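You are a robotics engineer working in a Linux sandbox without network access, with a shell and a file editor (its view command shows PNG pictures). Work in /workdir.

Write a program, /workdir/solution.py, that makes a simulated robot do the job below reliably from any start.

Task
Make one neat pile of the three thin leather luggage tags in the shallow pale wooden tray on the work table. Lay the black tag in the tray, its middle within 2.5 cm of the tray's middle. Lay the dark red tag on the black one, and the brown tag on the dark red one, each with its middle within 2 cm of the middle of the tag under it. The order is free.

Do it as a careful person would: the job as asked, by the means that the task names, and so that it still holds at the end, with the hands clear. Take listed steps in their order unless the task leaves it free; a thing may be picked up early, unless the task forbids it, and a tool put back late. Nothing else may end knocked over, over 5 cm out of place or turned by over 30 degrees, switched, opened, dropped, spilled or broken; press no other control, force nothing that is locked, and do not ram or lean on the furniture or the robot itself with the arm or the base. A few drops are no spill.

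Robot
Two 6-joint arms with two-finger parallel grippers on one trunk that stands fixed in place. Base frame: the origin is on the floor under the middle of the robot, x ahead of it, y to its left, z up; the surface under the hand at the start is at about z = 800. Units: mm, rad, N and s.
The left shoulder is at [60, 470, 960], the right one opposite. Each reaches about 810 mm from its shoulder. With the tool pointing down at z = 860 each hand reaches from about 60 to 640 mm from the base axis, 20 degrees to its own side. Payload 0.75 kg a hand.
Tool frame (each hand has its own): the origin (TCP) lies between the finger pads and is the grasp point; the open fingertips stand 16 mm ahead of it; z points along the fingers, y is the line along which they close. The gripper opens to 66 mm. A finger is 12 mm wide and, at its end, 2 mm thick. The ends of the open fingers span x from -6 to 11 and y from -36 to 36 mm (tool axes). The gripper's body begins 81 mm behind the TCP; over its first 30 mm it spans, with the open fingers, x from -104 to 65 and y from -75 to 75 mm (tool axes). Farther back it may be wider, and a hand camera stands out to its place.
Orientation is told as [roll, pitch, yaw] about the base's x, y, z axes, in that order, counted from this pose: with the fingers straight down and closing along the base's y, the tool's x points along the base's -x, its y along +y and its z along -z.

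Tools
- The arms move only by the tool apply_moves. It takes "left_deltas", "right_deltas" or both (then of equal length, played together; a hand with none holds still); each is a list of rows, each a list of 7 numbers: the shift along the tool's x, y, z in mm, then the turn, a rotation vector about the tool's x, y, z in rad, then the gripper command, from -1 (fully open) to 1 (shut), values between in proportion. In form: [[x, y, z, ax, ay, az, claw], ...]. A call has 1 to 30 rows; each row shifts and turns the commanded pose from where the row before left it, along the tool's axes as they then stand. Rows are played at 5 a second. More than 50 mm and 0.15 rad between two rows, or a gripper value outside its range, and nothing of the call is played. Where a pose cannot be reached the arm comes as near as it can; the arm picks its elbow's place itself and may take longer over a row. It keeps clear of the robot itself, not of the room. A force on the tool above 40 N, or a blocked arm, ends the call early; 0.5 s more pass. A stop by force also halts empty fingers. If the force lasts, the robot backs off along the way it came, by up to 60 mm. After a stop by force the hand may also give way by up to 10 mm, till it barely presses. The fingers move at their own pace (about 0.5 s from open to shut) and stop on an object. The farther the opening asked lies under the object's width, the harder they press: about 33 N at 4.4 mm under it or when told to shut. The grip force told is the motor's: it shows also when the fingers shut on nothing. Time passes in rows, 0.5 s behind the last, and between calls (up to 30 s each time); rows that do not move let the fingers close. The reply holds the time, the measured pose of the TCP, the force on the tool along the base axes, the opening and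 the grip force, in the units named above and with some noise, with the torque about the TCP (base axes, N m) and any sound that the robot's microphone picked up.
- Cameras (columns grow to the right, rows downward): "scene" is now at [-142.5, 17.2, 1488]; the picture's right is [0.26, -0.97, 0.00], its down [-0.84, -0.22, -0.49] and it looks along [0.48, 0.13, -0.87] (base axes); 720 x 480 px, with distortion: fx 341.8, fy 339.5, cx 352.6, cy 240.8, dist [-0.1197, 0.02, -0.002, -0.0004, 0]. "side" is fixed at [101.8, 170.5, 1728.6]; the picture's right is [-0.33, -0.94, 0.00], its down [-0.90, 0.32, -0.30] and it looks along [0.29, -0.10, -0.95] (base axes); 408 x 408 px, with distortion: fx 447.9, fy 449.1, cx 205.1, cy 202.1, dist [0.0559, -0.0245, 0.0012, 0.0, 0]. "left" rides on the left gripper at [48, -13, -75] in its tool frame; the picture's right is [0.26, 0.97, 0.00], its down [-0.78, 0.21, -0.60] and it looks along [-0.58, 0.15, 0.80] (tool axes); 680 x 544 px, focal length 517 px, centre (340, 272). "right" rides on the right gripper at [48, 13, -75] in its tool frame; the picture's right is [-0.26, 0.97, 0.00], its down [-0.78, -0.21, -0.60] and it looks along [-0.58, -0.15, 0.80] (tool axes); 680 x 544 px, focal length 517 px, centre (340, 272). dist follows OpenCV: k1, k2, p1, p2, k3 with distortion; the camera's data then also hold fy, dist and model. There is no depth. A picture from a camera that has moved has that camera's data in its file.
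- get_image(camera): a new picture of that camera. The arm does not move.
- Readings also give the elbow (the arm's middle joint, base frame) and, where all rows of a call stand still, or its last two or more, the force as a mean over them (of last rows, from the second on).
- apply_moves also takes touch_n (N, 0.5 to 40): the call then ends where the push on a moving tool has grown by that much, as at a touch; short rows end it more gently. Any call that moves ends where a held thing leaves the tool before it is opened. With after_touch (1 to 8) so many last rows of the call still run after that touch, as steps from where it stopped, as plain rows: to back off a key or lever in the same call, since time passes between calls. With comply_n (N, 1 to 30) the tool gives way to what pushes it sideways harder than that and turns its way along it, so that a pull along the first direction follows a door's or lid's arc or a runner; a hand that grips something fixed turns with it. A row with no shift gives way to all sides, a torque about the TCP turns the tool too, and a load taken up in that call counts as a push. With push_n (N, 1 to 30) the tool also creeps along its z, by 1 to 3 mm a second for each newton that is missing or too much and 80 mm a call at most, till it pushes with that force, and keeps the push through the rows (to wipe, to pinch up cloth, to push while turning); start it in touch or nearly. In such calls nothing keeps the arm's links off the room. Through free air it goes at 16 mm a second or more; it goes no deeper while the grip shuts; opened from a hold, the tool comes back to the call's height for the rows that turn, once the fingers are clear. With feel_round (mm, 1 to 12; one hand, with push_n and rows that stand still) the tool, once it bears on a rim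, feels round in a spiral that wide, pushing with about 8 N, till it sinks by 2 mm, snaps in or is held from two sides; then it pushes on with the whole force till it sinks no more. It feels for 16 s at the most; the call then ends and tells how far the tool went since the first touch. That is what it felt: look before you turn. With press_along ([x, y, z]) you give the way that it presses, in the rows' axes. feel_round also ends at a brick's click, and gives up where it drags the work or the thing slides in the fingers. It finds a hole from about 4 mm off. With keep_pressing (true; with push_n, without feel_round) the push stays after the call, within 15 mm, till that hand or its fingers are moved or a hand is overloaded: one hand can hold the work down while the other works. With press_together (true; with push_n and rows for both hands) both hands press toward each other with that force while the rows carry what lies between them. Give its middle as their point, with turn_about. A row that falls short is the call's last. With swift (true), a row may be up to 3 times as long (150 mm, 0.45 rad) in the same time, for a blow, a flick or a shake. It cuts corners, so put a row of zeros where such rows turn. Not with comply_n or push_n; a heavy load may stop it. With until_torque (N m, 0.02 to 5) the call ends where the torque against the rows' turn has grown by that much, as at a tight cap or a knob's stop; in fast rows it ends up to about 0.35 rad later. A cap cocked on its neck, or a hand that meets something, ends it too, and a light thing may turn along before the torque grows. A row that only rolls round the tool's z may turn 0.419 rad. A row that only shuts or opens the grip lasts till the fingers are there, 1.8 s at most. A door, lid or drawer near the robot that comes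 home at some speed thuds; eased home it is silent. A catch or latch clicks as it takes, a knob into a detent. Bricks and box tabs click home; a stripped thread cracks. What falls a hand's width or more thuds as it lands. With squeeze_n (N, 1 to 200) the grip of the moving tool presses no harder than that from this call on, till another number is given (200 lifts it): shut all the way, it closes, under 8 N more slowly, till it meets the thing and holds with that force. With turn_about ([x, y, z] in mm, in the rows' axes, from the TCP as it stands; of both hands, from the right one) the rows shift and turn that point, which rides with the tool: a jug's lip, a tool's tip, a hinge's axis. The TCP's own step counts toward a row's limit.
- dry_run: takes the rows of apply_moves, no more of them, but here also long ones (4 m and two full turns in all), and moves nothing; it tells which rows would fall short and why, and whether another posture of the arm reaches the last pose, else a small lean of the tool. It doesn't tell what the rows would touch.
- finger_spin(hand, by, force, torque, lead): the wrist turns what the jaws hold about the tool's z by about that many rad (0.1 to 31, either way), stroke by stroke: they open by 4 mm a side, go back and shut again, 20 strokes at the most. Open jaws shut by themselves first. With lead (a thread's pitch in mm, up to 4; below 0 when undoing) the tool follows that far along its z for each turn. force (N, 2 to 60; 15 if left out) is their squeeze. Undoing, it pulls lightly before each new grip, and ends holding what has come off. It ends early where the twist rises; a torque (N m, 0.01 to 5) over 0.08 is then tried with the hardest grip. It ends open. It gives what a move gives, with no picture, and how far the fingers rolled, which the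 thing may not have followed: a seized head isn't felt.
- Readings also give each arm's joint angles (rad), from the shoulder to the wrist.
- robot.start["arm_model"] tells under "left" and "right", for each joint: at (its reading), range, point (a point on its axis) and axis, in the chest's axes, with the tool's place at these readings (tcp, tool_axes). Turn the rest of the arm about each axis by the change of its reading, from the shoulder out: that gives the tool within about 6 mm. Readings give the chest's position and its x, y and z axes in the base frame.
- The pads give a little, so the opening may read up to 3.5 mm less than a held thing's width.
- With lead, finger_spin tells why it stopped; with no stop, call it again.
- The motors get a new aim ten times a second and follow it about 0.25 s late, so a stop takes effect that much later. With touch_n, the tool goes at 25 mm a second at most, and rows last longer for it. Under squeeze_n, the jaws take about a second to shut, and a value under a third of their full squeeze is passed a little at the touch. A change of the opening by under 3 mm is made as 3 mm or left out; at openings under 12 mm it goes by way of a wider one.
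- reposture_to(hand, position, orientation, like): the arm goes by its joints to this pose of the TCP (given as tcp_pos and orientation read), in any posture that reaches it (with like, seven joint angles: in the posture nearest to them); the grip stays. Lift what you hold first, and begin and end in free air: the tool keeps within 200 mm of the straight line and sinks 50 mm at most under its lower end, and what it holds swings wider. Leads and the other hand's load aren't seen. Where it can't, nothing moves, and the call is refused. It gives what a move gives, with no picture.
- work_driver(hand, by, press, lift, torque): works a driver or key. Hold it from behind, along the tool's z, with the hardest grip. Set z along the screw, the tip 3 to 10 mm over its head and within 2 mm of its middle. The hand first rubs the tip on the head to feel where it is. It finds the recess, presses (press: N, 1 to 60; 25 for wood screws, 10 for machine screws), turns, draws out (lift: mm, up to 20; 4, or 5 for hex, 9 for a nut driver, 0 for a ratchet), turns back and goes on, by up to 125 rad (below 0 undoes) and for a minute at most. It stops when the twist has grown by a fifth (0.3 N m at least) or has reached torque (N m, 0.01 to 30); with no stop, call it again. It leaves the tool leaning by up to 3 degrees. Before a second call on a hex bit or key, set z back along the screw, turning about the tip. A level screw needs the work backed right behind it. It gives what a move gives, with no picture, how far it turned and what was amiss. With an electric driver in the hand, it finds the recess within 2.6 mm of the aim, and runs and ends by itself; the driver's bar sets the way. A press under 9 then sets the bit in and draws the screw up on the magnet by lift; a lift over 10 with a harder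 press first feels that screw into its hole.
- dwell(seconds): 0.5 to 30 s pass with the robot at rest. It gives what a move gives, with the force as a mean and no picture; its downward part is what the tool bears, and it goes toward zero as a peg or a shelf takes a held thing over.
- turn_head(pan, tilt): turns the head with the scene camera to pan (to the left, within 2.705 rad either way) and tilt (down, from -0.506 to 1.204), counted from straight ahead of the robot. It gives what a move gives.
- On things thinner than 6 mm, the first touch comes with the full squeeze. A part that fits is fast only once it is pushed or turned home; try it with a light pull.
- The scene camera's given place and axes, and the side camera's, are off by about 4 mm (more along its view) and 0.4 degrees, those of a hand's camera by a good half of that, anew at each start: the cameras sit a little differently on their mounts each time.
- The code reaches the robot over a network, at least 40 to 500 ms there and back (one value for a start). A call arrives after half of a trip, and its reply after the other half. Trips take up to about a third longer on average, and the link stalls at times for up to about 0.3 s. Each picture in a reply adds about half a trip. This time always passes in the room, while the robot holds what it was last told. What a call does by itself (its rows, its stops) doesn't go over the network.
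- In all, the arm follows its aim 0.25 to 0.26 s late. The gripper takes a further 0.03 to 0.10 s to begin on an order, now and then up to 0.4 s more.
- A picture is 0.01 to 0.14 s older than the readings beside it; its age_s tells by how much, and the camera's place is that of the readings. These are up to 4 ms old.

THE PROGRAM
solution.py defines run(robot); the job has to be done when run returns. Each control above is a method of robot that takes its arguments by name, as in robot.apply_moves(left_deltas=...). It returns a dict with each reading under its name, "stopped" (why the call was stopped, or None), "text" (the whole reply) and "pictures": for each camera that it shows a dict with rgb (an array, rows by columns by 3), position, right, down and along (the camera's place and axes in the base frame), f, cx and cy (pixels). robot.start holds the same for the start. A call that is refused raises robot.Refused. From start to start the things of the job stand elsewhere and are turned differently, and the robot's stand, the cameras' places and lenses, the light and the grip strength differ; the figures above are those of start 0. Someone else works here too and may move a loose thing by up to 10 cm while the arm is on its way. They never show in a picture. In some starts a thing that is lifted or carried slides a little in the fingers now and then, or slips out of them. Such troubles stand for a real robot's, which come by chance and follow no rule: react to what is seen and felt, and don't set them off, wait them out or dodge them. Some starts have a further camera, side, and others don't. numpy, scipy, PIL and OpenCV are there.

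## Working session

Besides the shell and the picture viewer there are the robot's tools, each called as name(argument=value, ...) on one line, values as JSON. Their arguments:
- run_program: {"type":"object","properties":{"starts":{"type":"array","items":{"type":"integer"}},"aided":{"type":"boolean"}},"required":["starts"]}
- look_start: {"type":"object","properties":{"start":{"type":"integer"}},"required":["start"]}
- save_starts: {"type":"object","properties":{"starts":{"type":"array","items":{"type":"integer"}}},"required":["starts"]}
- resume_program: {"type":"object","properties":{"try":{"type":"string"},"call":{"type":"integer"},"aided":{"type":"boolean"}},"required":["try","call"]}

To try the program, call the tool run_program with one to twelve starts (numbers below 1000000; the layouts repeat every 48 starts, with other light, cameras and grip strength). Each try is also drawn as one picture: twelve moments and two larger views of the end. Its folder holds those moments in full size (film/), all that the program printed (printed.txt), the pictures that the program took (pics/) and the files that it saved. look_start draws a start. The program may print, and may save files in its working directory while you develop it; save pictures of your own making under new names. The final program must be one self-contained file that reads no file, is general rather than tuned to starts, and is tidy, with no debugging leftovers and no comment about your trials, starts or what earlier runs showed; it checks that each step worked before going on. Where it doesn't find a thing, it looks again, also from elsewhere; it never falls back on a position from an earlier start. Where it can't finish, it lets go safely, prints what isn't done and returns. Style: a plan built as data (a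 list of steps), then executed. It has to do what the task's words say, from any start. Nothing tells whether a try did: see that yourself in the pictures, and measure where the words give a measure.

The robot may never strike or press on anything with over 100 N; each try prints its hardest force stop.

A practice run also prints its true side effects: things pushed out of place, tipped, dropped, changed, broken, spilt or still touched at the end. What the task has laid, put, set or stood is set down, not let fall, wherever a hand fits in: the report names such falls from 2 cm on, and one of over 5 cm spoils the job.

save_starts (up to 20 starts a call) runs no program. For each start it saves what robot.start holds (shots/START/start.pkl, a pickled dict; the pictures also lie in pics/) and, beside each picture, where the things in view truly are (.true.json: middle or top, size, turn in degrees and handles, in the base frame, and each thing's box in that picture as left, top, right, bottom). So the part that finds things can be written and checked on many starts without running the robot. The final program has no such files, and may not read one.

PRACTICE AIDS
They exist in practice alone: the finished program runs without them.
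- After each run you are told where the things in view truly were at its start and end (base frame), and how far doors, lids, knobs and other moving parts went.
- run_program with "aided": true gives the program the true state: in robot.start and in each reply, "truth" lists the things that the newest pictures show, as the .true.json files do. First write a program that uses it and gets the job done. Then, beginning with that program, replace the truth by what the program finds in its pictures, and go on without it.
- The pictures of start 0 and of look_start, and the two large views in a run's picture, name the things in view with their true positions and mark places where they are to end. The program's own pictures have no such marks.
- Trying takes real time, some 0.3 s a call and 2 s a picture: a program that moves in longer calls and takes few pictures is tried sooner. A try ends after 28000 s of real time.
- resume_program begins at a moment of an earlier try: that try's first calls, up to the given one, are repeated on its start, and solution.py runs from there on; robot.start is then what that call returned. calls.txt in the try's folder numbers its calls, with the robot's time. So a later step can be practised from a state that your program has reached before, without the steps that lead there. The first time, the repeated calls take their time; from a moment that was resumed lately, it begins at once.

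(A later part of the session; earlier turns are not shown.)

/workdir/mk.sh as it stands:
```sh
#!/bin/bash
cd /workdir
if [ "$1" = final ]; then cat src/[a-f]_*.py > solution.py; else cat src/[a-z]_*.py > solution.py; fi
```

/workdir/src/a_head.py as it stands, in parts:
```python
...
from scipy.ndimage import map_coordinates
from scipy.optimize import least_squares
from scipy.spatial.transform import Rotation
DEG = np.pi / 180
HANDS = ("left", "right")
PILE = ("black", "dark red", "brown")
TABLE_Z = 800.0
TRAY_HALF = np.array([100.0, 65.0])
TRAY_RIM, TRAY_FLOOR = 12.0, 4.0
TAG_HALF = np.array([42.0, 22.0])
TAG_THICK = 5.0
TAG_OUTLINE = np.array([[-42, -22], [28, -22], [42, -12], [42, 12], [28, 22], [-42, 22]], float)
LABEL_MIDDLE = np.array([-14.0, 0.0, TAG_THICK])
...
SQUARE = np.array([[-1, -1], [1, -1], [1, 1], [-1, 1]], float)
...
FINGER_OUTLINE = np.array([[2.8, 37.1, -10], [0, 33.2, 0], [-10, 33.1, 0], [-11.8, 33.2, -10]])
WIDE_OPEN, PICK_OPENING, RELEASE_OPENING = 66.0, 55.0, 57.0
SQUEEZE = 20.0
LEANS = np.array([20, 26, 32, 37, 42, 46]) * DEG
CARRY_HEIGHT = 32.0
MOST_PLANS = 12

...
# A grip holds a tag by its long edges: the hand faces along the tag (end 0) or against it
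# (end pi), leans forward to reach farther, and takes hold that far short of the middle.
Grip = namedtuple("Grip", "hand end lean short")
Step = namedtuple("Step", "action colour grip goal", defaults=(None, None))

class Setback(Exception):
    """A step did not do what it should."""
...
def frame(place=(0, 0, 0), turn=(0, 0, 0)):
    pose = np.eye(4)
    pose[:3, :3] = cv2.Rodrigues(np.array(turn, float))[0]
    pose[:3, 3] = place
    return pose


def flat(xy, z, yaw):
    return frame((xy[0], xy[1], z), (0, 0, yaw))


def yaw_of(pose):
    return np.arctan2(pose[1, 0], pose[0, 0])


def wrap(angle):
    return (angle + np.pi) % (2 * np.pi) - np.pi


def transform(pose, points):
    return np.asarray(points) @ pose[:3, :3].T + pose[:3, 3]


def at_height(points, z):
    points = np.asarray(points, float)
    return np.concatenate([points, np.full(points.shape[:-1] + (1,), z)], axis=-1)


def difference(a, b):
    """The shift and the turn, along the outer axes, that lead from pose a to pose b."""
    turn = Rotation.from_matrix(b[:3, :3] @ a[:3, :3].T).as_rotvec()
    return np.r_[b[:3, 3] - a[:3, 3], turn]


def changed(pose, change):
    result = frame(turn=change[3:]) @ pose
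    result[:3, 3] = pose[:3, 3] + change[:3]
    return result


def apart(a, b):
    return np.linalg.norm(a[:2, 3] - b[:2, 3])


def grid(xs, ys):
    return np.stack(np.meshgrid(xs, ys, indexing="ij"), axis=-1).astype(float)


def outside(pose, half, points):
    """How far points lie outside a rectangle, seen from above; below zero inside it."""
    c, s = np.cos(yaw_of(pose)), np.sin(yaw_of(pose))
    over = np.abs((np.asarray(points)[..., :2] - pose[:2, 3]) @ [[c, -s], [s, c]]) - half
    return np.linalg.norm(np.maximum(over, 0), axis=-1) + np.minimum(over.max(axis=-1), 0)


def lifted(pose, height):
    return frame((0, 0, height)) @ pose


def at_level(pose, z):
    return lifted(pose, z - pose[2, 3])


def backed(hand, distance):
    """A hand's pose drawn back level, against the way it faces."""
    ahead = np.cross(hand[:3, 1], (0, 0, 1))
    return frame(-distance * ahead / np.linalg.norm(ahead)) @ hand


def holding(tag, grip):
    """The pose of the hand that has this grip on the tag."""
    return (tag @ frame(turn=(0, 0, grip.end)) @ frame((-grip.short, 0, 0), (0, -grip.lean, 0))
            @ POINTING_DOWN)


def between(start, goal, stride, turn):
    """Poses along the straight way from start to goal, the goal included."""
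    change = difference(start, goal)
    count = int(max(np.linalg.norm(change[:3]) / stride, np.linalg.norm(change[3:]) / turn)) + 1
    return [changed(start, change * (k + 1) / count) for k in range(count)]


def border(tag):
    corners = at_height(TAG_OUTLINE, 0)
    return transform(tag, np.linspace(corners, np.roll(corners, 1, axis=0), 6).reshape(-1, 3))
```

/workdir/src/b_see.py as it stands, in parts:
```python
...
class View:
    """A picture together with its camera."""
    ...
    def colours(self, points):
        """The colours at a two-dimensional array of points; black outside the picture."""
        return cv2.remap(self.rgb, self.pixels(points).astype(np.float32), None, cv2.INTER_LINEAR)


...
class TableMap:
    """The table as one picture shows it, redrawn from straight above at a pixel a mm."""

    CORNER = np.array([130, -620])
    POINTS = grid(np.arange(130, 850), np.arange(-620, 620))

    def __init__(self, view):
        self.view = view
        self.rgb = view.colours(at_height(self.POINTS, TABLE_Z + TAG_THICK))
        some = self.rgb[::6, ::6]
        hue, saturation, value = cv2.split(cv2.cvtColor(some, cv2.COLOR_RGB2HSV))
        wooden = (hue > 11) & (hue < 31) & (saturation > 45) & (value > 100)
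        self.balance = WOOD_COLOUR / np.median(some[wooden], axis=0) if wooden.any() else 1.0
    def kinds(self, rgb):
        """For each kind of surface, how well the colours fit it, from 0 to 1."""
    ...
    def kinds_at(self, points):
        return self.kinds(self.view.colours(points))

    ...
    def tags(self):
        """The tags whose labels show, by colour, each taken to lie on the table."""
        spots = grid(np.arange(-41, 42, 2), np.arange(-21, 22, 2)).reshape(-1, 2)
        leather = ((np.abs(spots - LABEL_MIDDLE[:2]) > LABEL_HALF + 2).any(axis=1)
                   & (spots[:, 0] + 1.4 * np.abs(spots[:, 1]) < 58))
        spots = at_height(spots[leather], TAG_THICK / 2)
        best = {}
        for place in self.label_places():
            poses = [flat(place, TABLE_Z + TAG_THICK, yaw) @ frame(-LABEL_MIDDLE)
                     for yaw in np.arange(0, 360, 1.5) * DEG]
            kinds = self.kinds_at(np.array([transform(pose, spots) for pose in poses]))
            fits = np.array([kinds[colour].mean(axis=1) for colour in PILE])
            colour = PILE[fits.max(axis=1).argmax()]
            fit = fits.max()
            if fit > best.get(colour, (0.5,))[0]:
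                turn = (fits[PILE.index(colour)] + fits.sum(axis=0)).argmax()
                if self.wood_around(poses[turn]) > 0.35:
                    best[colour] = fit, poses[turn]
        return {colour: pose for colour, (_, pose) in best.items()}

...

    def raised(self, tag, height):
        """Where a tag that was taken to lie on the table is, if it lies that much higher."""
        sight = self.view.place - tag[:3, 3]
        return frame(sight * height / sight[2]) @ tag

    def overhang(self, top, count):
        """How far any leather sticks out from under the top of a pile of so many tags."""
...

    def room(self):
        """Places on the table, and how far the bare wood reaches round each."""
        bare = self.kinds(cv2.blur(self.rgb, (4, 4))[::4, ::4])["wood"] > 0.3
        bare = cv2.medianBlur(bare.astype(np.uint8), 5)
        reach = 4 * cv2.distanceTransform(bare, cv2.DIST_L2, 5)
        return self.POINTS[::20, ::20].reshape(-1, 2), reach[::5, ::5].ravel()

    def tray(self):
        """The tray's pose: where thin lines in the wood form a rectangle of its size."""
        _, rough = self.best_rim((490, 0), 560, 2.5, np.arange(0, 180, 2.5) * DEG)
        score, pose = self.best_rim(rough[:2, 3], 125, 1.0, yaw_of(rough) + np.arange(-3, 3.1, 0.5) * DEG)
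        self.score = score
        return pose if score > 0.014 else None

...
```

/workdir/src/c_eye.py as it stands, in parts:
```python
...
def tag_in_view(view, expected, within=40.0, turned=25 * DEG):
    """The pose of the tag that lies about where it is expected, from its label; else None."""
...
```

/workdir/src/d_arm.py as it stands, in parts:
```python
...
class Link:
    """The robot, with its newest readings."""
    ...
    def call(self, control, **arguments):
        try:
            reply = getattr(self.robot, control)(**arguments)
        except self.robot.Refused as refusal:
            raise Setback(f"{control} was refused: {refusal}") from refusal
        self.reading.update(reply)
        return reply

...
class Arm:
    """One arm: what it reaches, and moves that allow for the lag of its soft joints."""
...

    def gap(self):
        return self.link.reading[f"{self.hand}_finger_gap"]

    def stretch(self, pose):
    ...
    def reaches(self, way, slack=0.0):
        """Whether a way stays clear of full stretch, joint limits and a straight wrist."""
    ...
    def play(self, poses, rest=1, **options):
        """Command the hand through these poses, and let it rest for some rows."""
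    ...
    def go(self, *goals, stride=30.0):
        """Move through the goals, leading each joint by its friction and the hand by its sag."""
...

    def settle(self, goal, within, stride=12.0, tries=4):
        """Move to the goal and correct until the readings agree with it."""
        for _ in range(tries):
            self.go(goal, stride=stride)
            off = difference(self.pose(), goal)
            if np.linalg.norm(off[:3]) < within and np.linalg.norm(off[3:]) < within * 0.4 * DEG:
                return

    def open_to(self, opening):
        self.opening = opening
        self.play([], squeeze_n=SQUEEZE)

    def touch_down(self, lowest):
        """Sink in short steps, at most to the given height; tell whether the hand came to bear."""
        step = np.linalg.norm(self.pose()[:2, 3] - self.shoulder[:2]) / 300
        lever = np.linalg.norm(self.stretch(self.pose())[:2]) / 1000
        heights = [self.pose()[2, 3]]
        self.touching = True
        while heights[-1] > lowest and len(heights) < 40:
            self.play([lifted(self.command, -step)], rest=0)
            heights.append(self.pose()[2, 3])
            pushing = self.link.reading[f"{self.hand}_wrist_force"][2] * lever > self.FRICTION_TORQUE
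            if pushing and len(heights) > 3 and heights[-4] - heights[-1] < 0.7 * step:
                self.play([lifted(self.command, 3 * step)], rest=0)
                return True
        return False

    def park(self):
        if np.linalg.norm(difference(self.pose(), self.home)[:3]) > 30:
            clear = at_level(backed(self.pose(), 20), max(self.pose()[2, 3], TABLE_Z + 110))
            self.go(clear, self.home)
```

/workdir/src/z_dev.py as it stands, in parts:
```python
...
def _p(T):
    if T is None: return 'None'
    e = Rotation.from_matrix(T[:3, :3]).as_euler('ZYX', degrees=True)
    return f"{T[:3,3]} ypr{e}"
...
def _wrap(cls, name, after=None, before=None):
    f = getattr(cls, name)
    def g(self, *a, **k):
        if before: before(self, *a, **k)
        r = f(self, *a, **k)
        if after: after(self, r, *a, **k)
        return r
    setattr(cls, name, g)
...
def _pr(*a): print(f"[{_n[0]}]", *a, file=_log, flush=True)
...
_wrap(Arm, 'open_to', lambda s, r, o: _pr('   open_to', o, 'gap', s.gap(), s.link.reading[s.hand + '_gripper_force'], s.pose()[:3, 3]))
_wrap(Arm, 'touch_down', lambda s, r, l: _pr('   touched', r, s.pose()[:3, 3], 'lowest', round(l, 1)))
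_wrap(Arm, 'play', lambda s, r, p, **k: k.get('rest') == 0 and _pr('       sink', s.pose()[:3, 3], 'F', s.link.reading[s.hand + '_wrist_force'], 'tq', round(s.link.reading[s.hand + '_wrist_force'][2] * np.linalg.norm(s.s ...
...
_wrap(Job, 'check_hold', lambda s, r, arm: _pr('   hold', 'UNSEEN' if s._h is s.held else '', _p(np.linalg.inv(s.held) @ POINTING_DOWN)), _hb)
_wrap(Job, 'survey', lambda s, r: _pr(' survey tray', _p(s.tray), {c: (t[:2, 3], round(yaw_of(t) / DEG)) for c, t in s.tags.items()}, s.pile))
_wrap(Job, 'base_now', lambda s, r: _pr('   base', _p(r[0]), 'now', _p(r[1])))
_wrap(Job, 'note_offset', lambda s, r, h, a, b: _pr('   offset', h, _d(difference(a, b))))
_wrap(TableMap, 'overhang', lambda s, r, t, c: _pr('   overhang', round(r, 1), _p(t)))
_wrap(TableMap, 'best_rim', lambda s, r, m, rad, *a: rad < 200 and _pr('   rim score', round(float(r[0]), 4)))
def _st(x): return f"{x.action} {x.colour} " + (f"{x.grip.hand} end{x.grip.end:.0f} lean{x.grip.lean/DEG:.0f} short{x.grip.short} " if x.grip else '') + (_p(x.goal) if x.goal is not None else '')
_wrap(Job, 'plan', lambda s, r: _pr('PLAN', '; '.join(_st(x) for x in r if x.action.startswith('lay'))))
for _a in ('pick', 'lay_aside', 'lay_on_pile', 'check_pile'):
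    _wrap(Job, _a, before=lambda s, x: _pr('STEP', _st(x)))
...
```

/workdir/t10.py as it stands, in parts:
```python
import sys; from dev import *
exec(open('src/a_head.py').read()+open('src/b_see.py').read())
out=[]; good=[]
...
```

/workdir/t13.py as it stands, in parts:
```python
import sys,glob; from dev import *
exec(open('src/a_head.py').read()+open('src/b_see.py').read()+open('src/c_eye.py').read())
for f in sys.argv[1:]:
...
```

```bash
cd /workdir && python3 - <<'E'
p='src/a_head.py'; s=open(p).read()
s=s.replace("from scipy.optimize import least_squares","from scipy.optimize import least_squares, linprog")
s=s.replace("TRAY_RIM, TRAY_FLOOR = 12.0, 4.0","TRAY_RIM, TRAY_FLOOR, TRAY_WALL = 12.0, 4.0, 4.0")
s=s.replace("WIDE_OPEN, PICK_OPENING, RELEASE_OPENING = 66.0, 55.0, 57.0","BODY_CORNERS = np.array([[57, -75, -97], [57, 75, -97]], float)\nWIDE_OPEN, PICK_OPENING, SLIDE_OPENING = 66.0, 56.0, 16.0")
s=s.replace("MOST_PLANS = 12","NEAT, CENTRED = 10.0, 15.0\nMOST_PLANS = 25")
s=s.replace('''# (end pi), leans forward to reach farther, and takes hold that far short of the middle.
''','''# (end pi), leans forward to reach farther, and takes hold that far short of the middle.
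# To slide a tag the fingertips press on its top, and the hand may face any way.
''')
s=s.replace('''def border(tag):
    corners = at_height(TAG_OUTLINE, 0)
    return transform(tag, np.linspace(corners, np.roll(corners, 1, axis=0), 6).reshape(-1, 3))
''','''def border(tag):
    corners = at_height(TAG_OUTLINE, 0)
    return transform(tag, np.linspace(corners, np.roll(corners, 1, axis=0), 12).reshape(-1, 3))


def overlap(tag, other, margin=1.0):
    return outside(other, TAG_HALF, border(tag)).min() < margin


def in_tray(tag, tray):
    return outside(tray, TRAY_HALF, border(tag)).max() < 0


def on_wood(tag):
    """Whether a tag lies flat on the table or on the tray's floor."""
    return border(tag)[:, 2].max() < TABLE_Z + TRAY_FLOOR + 0.5


def ground(tray, tags, points):
    """The height, at each point, of the table, the tray or the uppermost of these tags."""
    out = outside(tray, TRAY_HALF, points)
    heights = TABLE_Z + np.select([out > 0, out > -TRAY_WALL], [0, TRAY_RIM], TRAY_FLOOR)
    for tag in tags:
        top = tag[2, 3] + TAG_THICK - (points[..., :2] - tag[:2, 3]) @ tag[:2, 2] / tag[2, 2]
        heights = np.where(outside(tag, TAG_HALF, points) < 0, np.maximum(heights, top), heights)
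    return heights


def resting(tag, tray, tags):
    """The tag at the height and tilt at which the table, the tray and these tags bear it."""
    level = flat(tag[:2, 3], 0, yaw_of(tag))
    spots = grid(np.linspace(-40, 38, 27), np.linspace(-20, 20, 15)).reshape(-1, 2)
    heights = ground(tray, tags, transform(level, at_height(spots, 0)))
    rise, tilt, z = linprog([0, 0, 1], -at_height(spots, 1), -heights, bounds=(None, None)).x
    return level @ frame((0, 0, z), np.arctan([tilt, -rise, 0]))
''')
open(p,'w').write(s)

p='src/b_see.py'; s=open(p).read()
s=s.replace("CORNER = np.array([130, -620])\n    POINTS = grid(np.arange(130, 850), np.arange(-620, 620))","CORNER = np.array([130, -560])\n    POINTS = grid(np.arange(680), np.arange(1120)) + CORNER")
a=s.index("            colour = PILE[fits.max"); b=s.index("    def raised")
s=s[:a]+'''            index = fits.max(axis=1).argmax()
            pose = poses[(fits[index] + fits.sum(axis=0)).argmax()]
            if fits.max() > best.get(PILE[index], (0.45,))[0] and self.stands_out(pose, spots):
                best[PILE[index]] = fits.max(), pose
        return {colour: pose for colour, (_, pose) in best.items()}

    def stands_out(self, tag, leather):
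        """Whether the whole label is whiter than the leather, and wood lies round the tag."""
        label = LABEL_MIDDLE + at_height(grid(np.arange(-14, 15, 2), np.arange(-12, 13, 2)), 0)
        white, dark = (self.view.colours(transform(tag, spots)).min(axis=-1)
                       for spots in (label, leather[None]))
        around = transform(tag, at_height(grid(np.arange(-63, 64, 3), np.arange(-42, 43, 3)), 0))
        wood = self.kinds_at(around)["wood"][outside(tag, TAG_HALF, around) > 8].mean()
        return np.percentile(white, 10) > 1.5 * np.percentile(dark, 85) and wood > 0.33

'''+s[b:]
s=s.replace("    def stands_out(self, tag, leather)","    def stands_out(self, tag, leather)")
a=s.index("    def room(self)"); b=s.index("    def tray(self)")
s=s[:a]+'''    def bare(self, cell):
        """A grid of places, and whether wood shows at each."""
        wooden = self.kinds(cv2.blur(self.rgb, (cell, cell))[::cell, ::cell])["wood"] > 0.3
        return self.POINTS[::cell, ::cell], cv2.medianBlur(wooden.astype(np.uint8), 3) > 0

'''+s[b:]
s=s.replace("        self.score = score\n","")
open(p,'w').write(s)

p='src/c_eye.py'; s=open(p).read()
import re
s=re.sub(r"            self\.d2=.*\n","",s); s=re.sub(r"        self\.dbg=.*\n","",s)
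open(p,'w').write(s)

p='src/d_arm.py'; s=open(p).read()
a=s.index("    def settle"); b=s.index("    def open_to")
s=s[:a]+'''    def settle(self, goal, within, stride=12.0, tries=3):
        """Move to the goal and correct until the readings agree with it."""
        for _ in range(tries):
            off = difference(self.pose(), goal)
            if np.linalg.norm(off[:3]) > within or np.linalg.norm(off[3:]) > within * 0.4 * DEG:
                self.go(goal, stride=stride)

    def nudge(self, shift):
        """Shift the command slowly and as it is, without any correction."""
        self.play(between(self.command, frame(shift) @ self.command, 6, 1), rest=0)

'''+s[b:]
a=s.index("    def touch_down"); b=s.index("    def park")
s=s[:a]+'''    def touch_down(self, lowest, steps=3):
        """Sink in short steps, at most to the given height; tell whether the hand came to bear.

        It bears when it has not followed the last so many steps, which are then taken back.
        """
        lever = np.linalg.norm(self.stretch(self.pose())[:2]) / 1000
        lead = np.linalg.norm(self.pose()[:2, 3] - self.shoulder[:2]) / 100
        heights = [self.pose()[2, 3]]
        self.touching = True
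        while heights[-1] > lowest and len(heights) < 15 * steps:
            self.nudge((0, 0, -lead / steps))
            heights.append(self.pose()[2, 3])
            pushing = self.link.reading[f"{self.hand}_wrist_force"][2] * lever > self.FRICTION_TORQUE
            if pushing and len(heights) > steps and heights[-1 - steps] - heights[-1] < lead / 4:
                self.nudge((0, 0, lead))
                return True
        return False

    def rise(self, height):
        self.settle(lifted(self.pose(), height), height / 3, stride=height / 3)

'''+s[b:]
open(p,'w').write(s)
E
cat > src/e_plan.py <<'E'
# ------------------------------------------------------------------ planning

def viewpoint(hand, grip, height):
    """A pose above and behind a grip, from which the hand camera sees the whole label."""
    return lifted(backed(hand, height * np.tan(grip.lean + 20 * DEG)), height)


def waiting_pose(hand):
    """Where a hand can wait before it lays a tag, leaving the goal in the head camera's view."""
    return at_level(backed(hand, 130), TABLE_Z + CARRY_HEIGHT)


def beneath(tags, colour):
    """The colours of the tags that bear this one; tags are listed from the bottom up."""
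    borne = [colour]
    for name in reversed(list(takewhile(colour.__ne__, tags))):
        if any(overlap(tags[name], tags[other], -1) for other in borne):
            borne.append(name)
    return borne[1:]


class Planner:
    """Makes the list of steps that leads from a surveyed table to the finished pile."""

    CELL = 8
    RELAY_COST = 3.0
    CRAMPED_COST = 2.5

    def __init__(self, arms, table, tray, tags, pile, failed_grips):
        self.arms, self.tray, self.tags = arms, tray, tags
        self.pile, self.failed_grips = pile, failed_grips
        self.places, bare = table.bare(self.CELL)
        ours = np.min([outside(tray, TRAY_HALF, self.places)]
                      + [outside(tag, TAG_HALF, self.places) for tag in tags.values()], axis=0)
        foreign = ~bare & (ours > 16)
        behind_front_edge = np.cumsum(bare, axis=0) * self.CELL > 60
        self.things = self.places[foreign & behind_front_edge]
        self.off_limits = self.places[foreign | ~behind_front_edge]
        self.room = self.CELL * cv2.distanceTransform((bare & (ours > 0)).astype(np.uint8), cv2.DIST_L2, 5)
        self.rated = {}

    def steps(self, piling_hand):
        wanted = PILE[len(self.pile):]
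        if wanted and wanted[0] not in self.tags:
            raise Setback(f"the {wanted[0]} tag is not to be seen")
        loose = [colour for colour in reversed(self.tags) if colour in wanted]
        on_site = [colour for colour in loose if self.on_site(self.tags[colour])]
        if self.pile and not on_site and apart(self.tags[PILE[0]], self.tray) > CENTRED:
            return self.slide(self.pile[-1], self.tray[:2, 3] - self.tags[PILE[0]][:2, 3])
        for colour in loose:
            in_the_way = colour in on_site or wanted[0] in beneath(self.tags, colour)
            if in_the_way or colour == wanted[0]:
                shift = self.loosening(colour)
                if shift is not None:
                    return self.slide(colour, shift)
            if in_the_way and colour != wanted[0]:
                return self.relay(colour)
        return self.piling(list(takewhile(self.tags.__contains__, wanted)), piling_hand)

    def on_site(self, tag):
        """Whether a loose tag lies on the pile or where the pile is to be."""
        return (outside(self.tray, 0, border(tag)).min() < 48
                or any(overlap(tag, self.tags[colour], 10) for colour in self.pile))

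    def piling(self, wanted, piling_hand):
        if not wanted:
            return []
        hand, goal = self.pile_pose(wanted, piling_hand)
        steps = []
        for colour in wanted:
            if steps and self.cramped(colour):
                break
            _, grip = self.best_grip(colour, self.tags[colour], hand, goal)
            if grip is None:
                steps += self.relay(colour, hand, goal)
                _, grip = self.best_grip(colour, steps[-1].goal, hand, goal)
            steps += [Step("pick", colour, grip), Step("lay on pile", colour, grip, goal),
                      Step("check pile", colour)]
        return steps

    # -------------------------------------------------------------- grips

    def can_reach(self, tag, grip):
        arm, hand = self.arms[grip.hand], holding(tag, grip)
        return (transform(hand, BODY_CORNERS)[:, 2].min() > TABLE_Z + TRAY_RIM + 6
                and arm.reaches([arm.home, viewpoint(hand, grip, 75), hand, lifted(hand, CARRY_HEIGHT)]))

    def can_carry(self, tag, grip, goal, to_pile):
        arm, start, end = self.arms[grip.hand], holding(tag, grip), holding(goal, grip)
        return (arm.reaches([lifted(start, CARRY_HEIGHT), lifted(end, CARRY_HEIGHT), end])
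                and (not to_pile or arm.reaches([end, waiting_pose(end)])))

    def posture_cost(self, tag, grip):
        """What speaks against a hand's pose: its lean, and other things under its body."""
        length = 70 + 160 * np.sin(grip.lean)
        body = tag @ frame(turn=(0, 0, grip.end)) @ frame((-grip.short - length / 2, 0, 0))
        clearance = outside(body, (length / 2, 75), self.things).min(initial=99)
        return 12 * (grip.lean - LEANS[0]) ** 2 + 0.1 * np.clip(25 - clearance, 0, 50)

    def grips(self, colour, tag, tags):
        """The grips within reach, the best first: their cost, the part due to cramped fingers, the grip."""
        key = colour, tag.tobytes()
        if key not in self.rated:
            spots = grid(np.arange(-44, 45, 2), np.r_[-40:-21:2, 22:41:2])
            points = transform(tag, at_height(spots, 0))
            others = [other for name, other in tags.items() if name != colour]
            blocked = spots[ground(self.tray, others, points) > points[..., 2] + TAG_THICK / 2]
            rated = []
            for end, short in product((0, np.pi), (9, 2, 18, 27)):
                sweep = frame(turn=(0, 0, end)) @ frame((2.5 - short, 0, 0))
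                room = outside(sweep, (6.5, PICK_OPENING / 2 + 2), blocked).min(initial=99)
                cramp = 0.7 * max(6 - room, 0)
                for hand, lean in product(HANDS, LEANS):
                    grip = Grip(hand, end, lean, short)
                    failures = sum(np.mean([a == b for a, b in zip(grip, failed)]) ** 2
                                   for failed in self.failed_grips[colour])
                    if self.can_reach(tag, grip):
                        cost = cramp + self.posture_cost(tag, grip) + 0.15 * abs(short - 9) + 2 * failures
                        rated.append((cost, cramp, grip))
            least = min([cramp for _, cramp, _ in rated], default=0)
            self.rated[key] = sorted(r for r in rated if r[1] <= max(least + 0.5, self.CRAMPED_COST))
        return self.rated[key]

    def best_grip(self, colour, tag, hand, goal):
        """The cost of taking a tag straight to the pile, and the grip; None if there is none."""
        for cost, _, grip in self.grips(colour, tag, self.tags):
            if grip.hand == hand and self.can_carry(tag, grip, goal, True):
                return cost + self.posture_cost(goal, grip) / 2, grip
        return np.inf, None

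    def pile_pose(self, wanted, piling_hand):
        """The hand that does the piling, and the pose that it gives the tags."""
        options = []
        for hand in HANDS:
            if self.pile:
                top = self.tags[self.pile[-1]]
                goals = [(10.0 * (hand != piling_hand) + 8 * flip, top @ frame(turn=(0, 0, flip * np.pi)))
                         for flip in (0, 1)]
            else:
                goals = [(0.3 * abs(np.sin(turn)), self.tray @ frame((0, 0, TRAY_FLOOR), (0, 0, turn)))
                         for turn in np.arange(0, 360, 10) * DEG]
            for cost, goal in goals:
                grips = (Grip(hand, end, lean, short) for short, lean, end in product((9, 18, 27), LEANS, (0, np.pi)))
                easiest = next((grip for grip in grips if self.can_carry(goal, grip, goal, True)), None)
                if easiest:
                    by_relay = self.RELAY_COST + 1.5 * self.posture_cost(goal, easiest) + 0.15 * (easiest.short - 9)
                    direct = [self.best_grip(colour, self.tags[colour], hand, goal) for colour in wanted]
                    options.append((cost + sum(price if grip else by_relay for price, grip in direct), hand, goal))
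        if not options:
            raise Setback("the tray's middle is out of reach")
        return min(options, key=lambda option: option[0])[1:]

    # -------------------------------------------------------------- detours

    def relay(self, colour, hand=None, goal=None):
        """Steps that lay a tag on a free spot, from which the given hand can take it to the goal."""
        tag = self.tags[colour]
        places, room = self.places[::3, ::3].reshape(-1, 2), self.room[::3, ::3].ravel()
        toward = (tag if goal is None else goal)[:2, 3]
        cost = (np.linalg.norm(places - tag[:2, 3], axis=1) + 0.5 * np.linalg.norm(places - toward, axis=1)
                + 4 * np.maximum(85 - room, 0))
        grips = [rated for name in HANDS
                 for rated in islice((r for r in self.grips(colour, tag, self.tags) if r[2].hand == name), 4)]
        spots = [(cost[k] + 60 * abs(turn) + 200 * price, k, turn, grip) for k in np.flatnonzero(room > 60)
                 for turn in np.arange(-150, 181, 30) * DEG for price, _, grip in grips]
        for _, k, turn, grip in sorted(spots):
            spot = flat(places[k], TABLE_Z, yaw_of(tag) + turn)
            if self.can_carry(tag, grip, spot, False) and (goal is None or self.serves(spot, hand, goal)):
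                if goal is None or self.best_grip(colour, spot, hand, goal)[1]:
                    return [Step("pick", colour, grip), Step("lay aside", colour, grip, spot)]
        raise Setback(f"the {colour} tag is out of reach")

    def serves(self, spot, hand, goal):
        """Whether an easy grip takes a tag from the spot to the goal, even from a little off the spot."""
        key = hand, goal.tobytes()
        if key not in self.rated:
            grips = (Grip(hand, end, lean, short) for short, lean, end in product((9, 18, 27), LEANS, (0, np.pi)))
            self.rated[key] = list(islice((grip for grip in grips if self.can_carry(goal, grip, goal, True)), 3))
        near = [frame((x, y, 0)) @ spot for x, y in 15 * SQUARE]
        return any(all(self.can_reach(tag, grip) and self.can_carry(tag, grip, goal, False) for tag in near)
                   for grip in self.rated[key])

    def cramp(self, colour, tag, tags):
        return min([cramp for _, cramp, _ in self.grips(colour, tag, tags)], default=np.inf)

    def cramped(self, colour):
        """Whether a tag can hardly be gripped where it lies."""
        return (self.cramp(colour, self.tags[colour], self.tags) > self.CRAMPED_COST
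                or len(self.failed_grips[colour]) > 1)

    def loosening(self, colour):
        """The shift that gives the fingers room at a cramped tag; None if none is needed or helps."""
        if not self.cramped(colour):
            return None
        now = self.cramp(colour, self.tags[colour], self.tags) + 2 * len(self.failed_grips[colour])
        best = now, None
        for distance, angle in product((10, 18, 28, 40, 60, 90), np.arange(0, 360, 30) * DEG):
            angle += yaw_of(self.tray)
            shift = distance * np.array([np.cos(angle), np.sin(angle)])
            if 0.02 * distance < best[0] and self.slid(colour, shift / 2) and (tags := self.slid(colour, shift)):
                grips = self.grips(colour, tags[colour], tags)
                if grips and (cost := 0.02 * distance + grips[0][1] + 0.2 * grips[0][0]) < best[0]:
                    best = cost, shift
        return best[1]

    def slid(self, colour, shift):
        """The tags after one has slid, taking those under it along; None if anything is in their way."""
        tags = dict(self.tags)
        moving = beneath(tags, colour)[::-1] + [colour]
        for k, name in enumerate(moving):
            old = tags[name]
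            others = [tag for other, tag in tags.items() if other not in moving[k:]]
            tags[name] = resting(frame((*shift, 0)) @ old, self.tray, others)
            margins = [outside(tag, 0, self.off_limits).min(initial=99) for tag in (old, tags[name])]
            if tags[name][2, 3] > old[2, 3] + 0.5 or margins[1] <= min(margins[0], 50):
                return None
        return tags

    def slide(self, colour, shift):
        tag = self.tags[colour]
        goal = frame((*shift, 0)) @ tag
        grips = [Grip(hand, end, lean, 0) for hand, end, lean in product(HANDS, np.arange(0, 360, 30) * DEG, LEANS)]
        grips = [grip for grip in grips if self.can_reach(tag, grip) and self.can_reach(goal, grip)]
        if not grips:
            raise Setback(f"the {colour} tag is out of reach")

        def cost(grip):
            stretch = np.linalg.norm(self.arms[grip.hand].stretch(holding(tag, grip)))
            return self.posture_cost(tag, grip) + stretch / 200 + self.failed_grips[colour].count(grip)

        return [Step("slide", colour, min(grips, key=cost), goal)]


E
cat > src/f_job.py <<'E'
# ------------------------------------------------------------------ the job

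class Job:
    """What is known of the table, and the steps that change it."""

    OUTLOOKS = [("scene", (0.0, 0.88)), ("scene", (0.35, 0.95)), ("scene", (-0.35, 0.8)), ("side", None)]

    def __init__(self, robot):
        self.link = Link(robot)
        self.arms = {hand: Arm(self.link, hand) for hand in HANDS}
        self.outlooks = [outlook for outlook in self.OUTLOOKS if outlook[0] in robot.start["pictures"]]
        self.head = None
        self.table, self.tray = None, None
        self.seen, self.tags = {}, {}
        self.pile, self.piling_hand = [], None
        self.handled = list(PILE)
        self.failed_grips = {colour: [] for colour in PILE}
        self.offsets = {hand: [] for hand in HANDS}
        self.held = self.taken_from = self.laid_at = None
        self.actions = {"pick": self.pick, "slide": self.slide, "lay aside": self.lay_aside,
                        "lay on pile": self.lay_on_pile, "check pile": self.check_pile}

    # -------------------------------------------------------------- looking at the table

    def map_from(self, outlook):
        camera, head = outlook
        if head and head != self.head:
            self.link.call("turn_head", pan=head[0], tilt=head[1])
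            self.head = head
        return TableMap(View(self.link.call("get_image", camera=camera)["pictures"][camera]))

    def survey(self):
        """Find the tray and the tags with the hands out of the way, from elsewhere if need be."""
        for arm in self.arms.values():
            arm.park()
        wanted = set(PILE) - set(self.pile)
        sights = []
        for outlook in self.outlooks:
            table = self.map_from(outlook)
            tray, seen = table.tray(), table.tags()
            pile_missed = bool(self.pile) and self.pile[-1] not in seen and not self.covered(self.pile[-1], seen)
            sights.append((len(wanted - set(seen)) + pile_missed + 3 * (tray is None), outlook, table, tray, seen))
            if sights[-1][0] == 0:
                break
        _, outlook, table, tray, seen = min(sights, key=lambda sight: sight[0])
        if tray is None:
            raise Setback("the tray is not to be seen")
        if outlook != self.outlooks[0]:
            self.outlooks.sort(key=lambda other: other != outlook)
            self.offsets = {hand: [] for hand in HANDS}
        self.table, self.tray, self.seen = table, tray, seen
        self.pile = list(PILE[:next(count for count in (3, 2, 1, 0) if self.piled(count))])
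        self.place_tags()

    def covered(self, colour, seen):
        return any(overlap(tag, self.tags[colour], 5) for name, tag in seen.items() if name != colour)

    def on_pile(self, table, seen, colour):
        """A tag's pose, given that it lies at its level of the pile."""
        return table.raised(seen[colour], TRAY_FLOOR + TAG_THICK * PILE.index(colour))

    def piled(self, count):
        """Whether the first so many tags lie neatly on each other in the tray."""
        if count == 0:
            return True
        *lower, colour = PILE[:count]
        if any(name in self.seen or name not in self.tags for name in lower):
            return False
        if colour not in self.seen:
            return colour in self.pile and self.covered(colour, self.seen)
        top = self.on_pile(self.table, self.seen, colour)
        base, limit = (self.tags[lower[-1]], NEAT) if lower else (self.tray, CENTRED)
        return (in_tray(top, self.tray) and (colour in self.pile or apart(top, base) < limit)
                and (not lower or self.table.overhang(top, count) < NEAT))

    def move_pile(self, top):
        """Take the pile to have moved as a whole, so that its top tag has this pose."""
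        motion = top @ np.linalg.inv(self.tags[self.pile[-1]])
        self.tags.update({colour: motion @ self.tags[colour] for colour in self.pile})

    def place_tags(self):
        """Work out how high and how tilted the tags lie, and list them from the bottom up."""
        before, tags = self.tags, {}
        for colour in sorted(self.handled, key=lambda name: (self.pile + [name]).index(name) + (name in self.seen)):
            if colour not in self.seen:
                if colour in before:
                    tags[colour] = before[colour]
            elif colour in self.pile:
                tags[colour] = self.on_pile(self.table, self.seen, colour)
            else:
                heights = np.arange(0, 24, 2.0)
                poses = [resting(self.table.raised(self.seen[colour], height), self.tray, tags.values())
                         for height in heights]
                labels = np.array([transform(pose, LABEL_MIDDLE)[2] - TAG_THICK - TABLE_Z for pose in poses])
                tags[colour] = poses[np.abs(labels - heights).argmin()]
            if colour in before and apart(tags[colour], before[colour]) > 8:
                self.failed_grips[colour].clear()
        self.tags = tags

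    def plan(self):
        tags = dict(self.tags)
        loose = [colour for colour in self.seen if colour not in self.pile]
        for colour in set(tags) - set(self.seen) - set(self.pile):
            if not loose:
                del tags[colour]
            elif not self.covered(colour, self.seen):
                # A tag that shows nowhere may have been carried off under another one.
                cover = min(loose, key=lambda name: apart(tags[name], tags[colour]))
                tags[colour], tags[cover] = tags[cover], lifted(tags[cover], TAG_THICK)
        planner = Planner(self.arms, self.table, self.tray, tags, self.pile, self.failed_grips)
        return planner.steps(self.piling_hand)

    def note_offset(self, hand, surveyed, felt):
        """Remember how a pose in one arm's readings differs from the same pose in the survey."""
        self.offsets[hand].insert(0, (surveyed, difference(surveyed, felt)))

    def for_arm(self, hand, surveyed):
        """A surveyed pose as this arm's readings will have it, by the nearest and newest offset."""
        if not self.offsets[hand]:
            return surveyed
        _, offset = min(self.offsets[hand], key=lambda noted: max(apart(noted[0], surveyed), 40))
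        return changed(surveyed, offset)

    # -------------------------------------------------------------- picking and sliding

    def sight_tag(self, arm, expected, within):
        """A tag's pose in the arm's readings, from its hand camera; None if it isn't there."""
        view = arm.eye.view()
        tag = tag_in_view(view, np.linalg.inv(arm.pose()) @ expected, within)
        return None if tag is None else arm.pose() @ tag

    def find_tag(self, arm, colour, expected, within):
        tag = self.sight_tag(arm, expected, within)
        if tag is None:
            raise Setback(f"the hand camera does not see the {colour} tag where it was")
        return tag

    def calibrate(self, arm):
        """Calibrate the hand camera, turning the hand until bare wood lies behind the fingers."""
        for turn in (0.0, 0.4, -0.4, 0.8):
            if not arm.eye.mount:
                arm.opening = WIDE_OPEN
                arm.go(changed(arm.home, np.array([0, -100 * abs(turn), 0, 0, 0, -turn]) * arm.side))
                arm.eye.calibrate()

    def approach(self, colour, grip):
        """Bring the open hand close over a tag; return the tag's pose in the arm's readings."""
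        arm, tag = self.arms[grip.hand], self.tags[colour]
        self.failed_grips[colour].append(grip)
        self.calibrate(arm)
        arm.opening = PICK_OPENING
        hand = holding(tag, grip)
        arm.go(viewpoint(hand, grip, 90), backed(viewpoint(hand, grip, 70), 15))
        tag = self.find_tag(arm, colour, tag, 45)
        hand = holding(tag, grip)
        if not arm.reaches([arm.pose(), hand, lifted(hand, CARRY_HEIGHT)], slack=20):
            raise Setback(f"the {colour} tag is out of reach for this grip")
        arm.go(viewpoint(hand, grip, 27), stride=20)
        return self.find_tag(arm, colour, tag, 25)

    def close_in(self, colour, grip):
        """Bring the open fingers down on both sides of the tag, by sight; return its pose.

        They go down to the wood, but stop short of anything else that the tag lies on.
        """
        arm, tag = self.arms[grip.hand], self.approach(colour, grip)
        if on_wood(self.tags[colour]):
            start, lowest, steps, depths = 3.5, -1.0, 3, (-4.0, 2.8)
        else:
            start, lowest, steps, depths = 4.5, 3.0, 7, (0.8, 3.5)
        for _ in range(7):
            arm.go(viewpoint(holding(tag, grip), grip, 12), stride=12)
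            arm.settle(viewpoint(holding(tag, grip), grip, 12), 3.5, tries=2)
            tag = self.find_tag(arm, colour, tag, 15)
            hand = holding(tag, grip)
            off = difference(np.eye(4), np.linalg.inv(viewpoint(hand, grip, 12)) @ arm.pose())
            if abs(off[1]) < 2.5 and np.hypot(off[3], off[5]) < 1.6 * DEG:
                arm.go(lifted(hand, start), stride=4)
                arm.touch_down(hand[2, 3] + lowest, steps)
                tag = self.find_tag(arm, colour, tag, 15)
                if depths[0] < (np.linalg.inv(tag) @ arm.pose())[2, 3] < depths[1]:
                    return tag
                arm.rise(10)
        raise Setback(f"the fingers did not get down beside the {colour} tag")

    def pick(self, step):
        arm, colour = self.arms[step.grip.hand], step.colour
        tag = self.close_in(colour, step.grip)
        self.held, self.taken_from = np.linalg.inv(arm.pose()) @ tag, tag
        self.handled.sort(key=colour.__eq__)
        arm.open_to(0)
        if not arm.holds_tag():
            arm.open_to(PICK_OPENING)
            raise Setback(f"the fingers did not close on the {colour} tag alone")
        if on_wood(self.tags[colour]):
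            self.note_offset(step.grip.hand, self.tags[colour], tag)
        self.carry(arm, arm.pose())
        self.check_hold(arm)
        self.failed_grips[colour].clear()

    def check_hold(self, arm):
        """See how the tag sits in the fingers now."""
        seen = tag_in_view(arm.eye.view(), self.held, 25)
        if seen is not None:
            self.held = seen

    def slide(self, step):
        """Press lightly on a tag's middle and draw it, with any tags under it, to the goal."""
        arm, colour = self.arms[step.grip.hand], step.colour
        start, shift = self.tags[colour], difference(self.tags[colour], step.goal)[:3]
        press = holding(self.approach(colour, step.grip) @ frame((0, 0, TAG_THICK)), step.grip)
        arm.opening = SLIDE_OPENING
        arm.go(lifted(press, 14), stride=12)
        arm.go(lifted(press, 4), stride=5)
        if not arm.touch_down(press[2, 3] - 10):
            raise Setback(f"the fingers did not meet the {colour} tag")
        count = int(np.linalg.norm(shift) / 25) + 1
        for _ in range(count):
            arm.nudge(shift / count - (0, 0, 2))
            arm.touch_down(press[2, 3] - 20)
        arm.rise(20)
        self.tags.update({name: frame(shift) @ self.tags[name] for name in beneath(self.tags, colour) + [colour]})
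        self.survey()
        if apart(self.tags[colour], start) < 0.4 * np.linalg.norm(shift):
            raise Setback(f"the {colour} tag did not slide")
        self.failed_grips[colour].clear()

    # -------------------------------------------------------------- laying

    def carry(self, arm, goal):
        """Carry the tag low over the table to above the goal, feeling that it is still held."""
        height = self.for_arm(arm.hand, at_level(goal, TABLE_Z + CARRY_HEIGHT))[2, 3]
        start, goal = at_level(arm.pose(), height), at_level(goal, height)
        for pose in [start] + between(start, goal, 100, 0.5):
            arm.settle(pose, 7, stride=18)
            if not arm.holds_tag():
                raise Setback("the tag slipped out of the fingers")

    def hand_for(self, arm, goal, grip):
        """The hand's pose that puts the held tag on a surveyed goal, however it sits in the fingers."""
        goal = self.for_arm(arm.hand, goal)
        planned = holding(goal, grip)
        turn = difference(planned, goal @ np.linalg.inv(self.held))[3:]
        for most in (min(12 * DEG, LEANS[-1] + 3 * DEG - grip.lean), 0):
            turn[:2] *= min(1, most / (np.linalg.norm(turn[:2]) + 1e-9))
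            hand = changed(planned, np.r_[0, 0, 0, turn])
            hand = frame(goal[:3, 3] - (hand @ self.held)[:3, 3]) @ hand
            if arm.reaches([hand], slack=20):
                return hand
        raise Setback("the place for the tag is out of reach for this grip")

    def set_down(self, arm, goal, grip):
        """Lay the held tag on a surveyed goal, let go and draw back."""
        self.carry(arm, self.hand_for(arm, goal, grip))
        self.check_hold(arm)
        hand = self.hand_for(arm, goal, grip)
        self.carry(arm, hand)
        for height in np.linspace(arm.pose()[2, 3], hand[2, 3] + 6, 3)[1:]:
            arm.go(at_level(hand, height), stride=5)
        over = arm.pose() @ self.held
        if not arm.touch_down(hand[2, 3] - 20):
            raise Setback("nothing bore the tag where it was to be laid")
        laid = arm.pose() @ self.held
        arm.open_to(PICK_OPENING)
        arm.rise(15)
        arm.go(viewpoint(hand, grip, 28), stride=12)
        self.laid_at = self.sight_tag(arm, laid, 25)
        if self.laid_at is not None and apart(self.laid_at, over) < 7:
            # The next tag will drift in the same way while it is lowered, so it is aimed alike.
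            self.laid_at[:2, 3] = over[:2, 3]

    def lay_aside(self, step):
        self.set_down(self.arms[step.grip.hand], step.goal, step.grip)
        self.survey()
        if step.colour not in self.seen or apart(self.tags[step.colour], step.goal) > 25:
            raise Setback(f"the {step.colour} tag is not where it was laid aside")

    def pile_goal(self, step):
        """Where the step's tag belongs, as the tray and the pile are known to lie now."""
        base, yaw = self.tray, yaw_of(step.goal)
        if self.pile:
            base = self.tags[self.pile[-1]]
            yaw += wrap(2 * (yaw_of(base) - yaw)) / 2
        return flat(base[:2, 3], TABLE_Z + TRAY_FLOOR + TAG_THICK * len(self.pile), yaw)

    def tray_has_stayed(self):
        tray = self.map_from(self.outlooks[0]).tray()
        return (tray is not None and apart(tray, self.tray) < 7
                and abs(np.sin(yaw_of(tray) - yaw_of(self.tray))) < 0.08)

    def look_at_site(self, colour):
        table = self.map_from(self.outlooks[0])
        tray, seen = table.tray(), table.tags()
        if self.pile and self.pile[-1] in seen:
            self.move_pile(self.on_pile(table, seen, self.pile[-1]))
        elif not self.pile and tray is not None:
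            self.tray = tray
        else:
            raise Setback(f"the place for the {colour} tag is not to be seen")

    def lay_on_pile(self, step):
        arm, grip = self.arms[step.grip.hand], step.grip
        hand = self.hand_for(arm, self.pile_goal(step), grip)
        self.carry(arm, hand)
        taken_off_pile = any(overlap(self.tags[step.colour], self.tags[colour], 10) for colour in self.pile)
        if taken_off_pile or not self.tray_has_stayed():
            self.carry(arm, waiting_pose(hand))
            self.look_at_site(step.colour)
        self.set_down(arm, self.pile_goal(step), grip)
        self.piling_hand = grip.hand

    def check_pile(self, step):
        before = dict(self.tags)
        self.survey()
        if step.colour in self.seen and self.laid_at is not None:
            top = self.tags[step.colour]
            if top[2, 2] > 0.999 and apart(self.for_arm(self.piling_hand, top), self.laid_at) < 25:
                self.note_offset(self.piling_hand, top, self.laid_at)
        if self.pile[-1:] != [step.colour]:
            raise Setback(f"the {step.colour} tag does not lie as it should")
        for colour in PILE[len(self.pile):]:
            if colour in before and apart(self.tags[colour], before[colour]) > 15:
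                raise Setback(f"the {colour} tag has been moved")

    def let_go(self):
        """Set down whatever a hand still holds, and lift the open fingers clear of it."""
        for arm in self.arms.values():
            with suppress(Setback):
                if arm.opening == 0:
                    arm.play([])
                if arm.holds_tag():
                    self.carry(arm, self.taken_from @ np.linalg.inv(self.held))
            with suppress(Setback):
                if arm.holds_tag():
                    arm.touch_down(TABLE_Z - 15)
            with suppress(Setback):
                if arm.opening == 0:
                    arm.open_to(PICK_OPENING)
                if arm.pose()[2, 3] < TABLE_Z + 40:
                    arm.rise(30)


def run(robot):
    job = Job(robot)
    trouble = "the pile did not come right"
    for _ in range(MOST_PLANS):
        try:
            job.survey()
            plan = job.plan()
            if not plan:
                print("The three tags are piled in the tray.")
                return
            for step in plan:
                job.actions[step.action](step)
        except Setback as setback:
            trouble = setback
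            print(f"Setback: {setback}.")
            job.let_go()
    for arm in job.arms.values():
        with suppress(Setback):
            arm.park()
    print(f"Not done: {trouble}. On the pile: {', '.join(job.pile) or 'no tag'}.")
E
python3 - <<'E'
p='/workdir/src/d_arm.py'; s=open(p).read()
s=s.replace('''    def gap(self):
        return self.link.reading[f"{self.hand}_finger_gap"]
''','''    def holds_tag(self):
        """Whether the shut fingers stand a tag's width apart, less the give of their pads."""
        gap = self.link.reading[f"{self.hand}_finger_gap"]
        return self.opening == 0 and -3.5 < gap - 2 * TAG_HALF[1] < 1.0
''')
open(p,'w').write(s)
p='/workdir/src/z_dev.py'; s=open(p).read()
s=s.replace("s.gap()","s.link.reading[s.hand + '_finger_gap']")
s=s.replace("lambda s, r, l: _pr('   touched'","lambda s, r, l, n=3: _pr('   touched'")
s=s.replace("{c: (t[:2, 3], round(yaw_of(t) / DEG)) for c, t in s.tags.items()}, s.pile)","' | '.join(c[:3] + ('' if c in s.seen else '?') + _p(t) for c, t in s.tags.items()), len(s.pile))")
s=s.replace("_wrap(Job, 'base_now', lambda s, r: _pr('   base', _p(r[0]), 'now', _p(r[1])))","_wrap(Job, 'tray_has_stayed', lambda s, r: _pr('   stayed', r))\n_wrap(Job, 'look_at_site', lambda s, r, c: _pr('   site', _p(s.tray), s.pile and _p(s.tags[s.pile[-1]])))")
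s=s.replace("round(float(r[0]), 4))","round(float(r[0]), 4), _p(r[1]))")
s=s.replace("('pick', 'lay_aside'","('slide', 'pick', 'lay_aside'")
open(p,'w').write(s)
E
./mk.sh; cat t7.py
```

```text
import pickle,time,sys
from summ import things
from solution import *
from solution import _st
class R: pass
for n in range(20):
    r=R(); r.start=pickle.load(open(f'shots/{n}/start.pkl','rb'))
    j=Job(r); j.table=TableMap(View(r.start['pictures']['scene']))
    T=things(n); tr=[t for t in T if t['name']=='leather tag tray'][0]
    j.tray=flat(tr['centre'],800,tr['yaw']*DEG)
    j.tags={c:flat(t['centre'],800,-np.pi/2) for c,t in zip(PILE,[t for t in T if t['name']=='leather luggage tag'])}
    t0=time.time()
    try: print(n,' | '.join(_st(x).replace('lay ','').replace('  ',' ').replace('short9 ','')[:-10] for x in j.plan() if x.action.startswith('lay')),round(time.time()-t0,1))
    except Setback as e: print(n,e,round(time.time()-t0,1))
```

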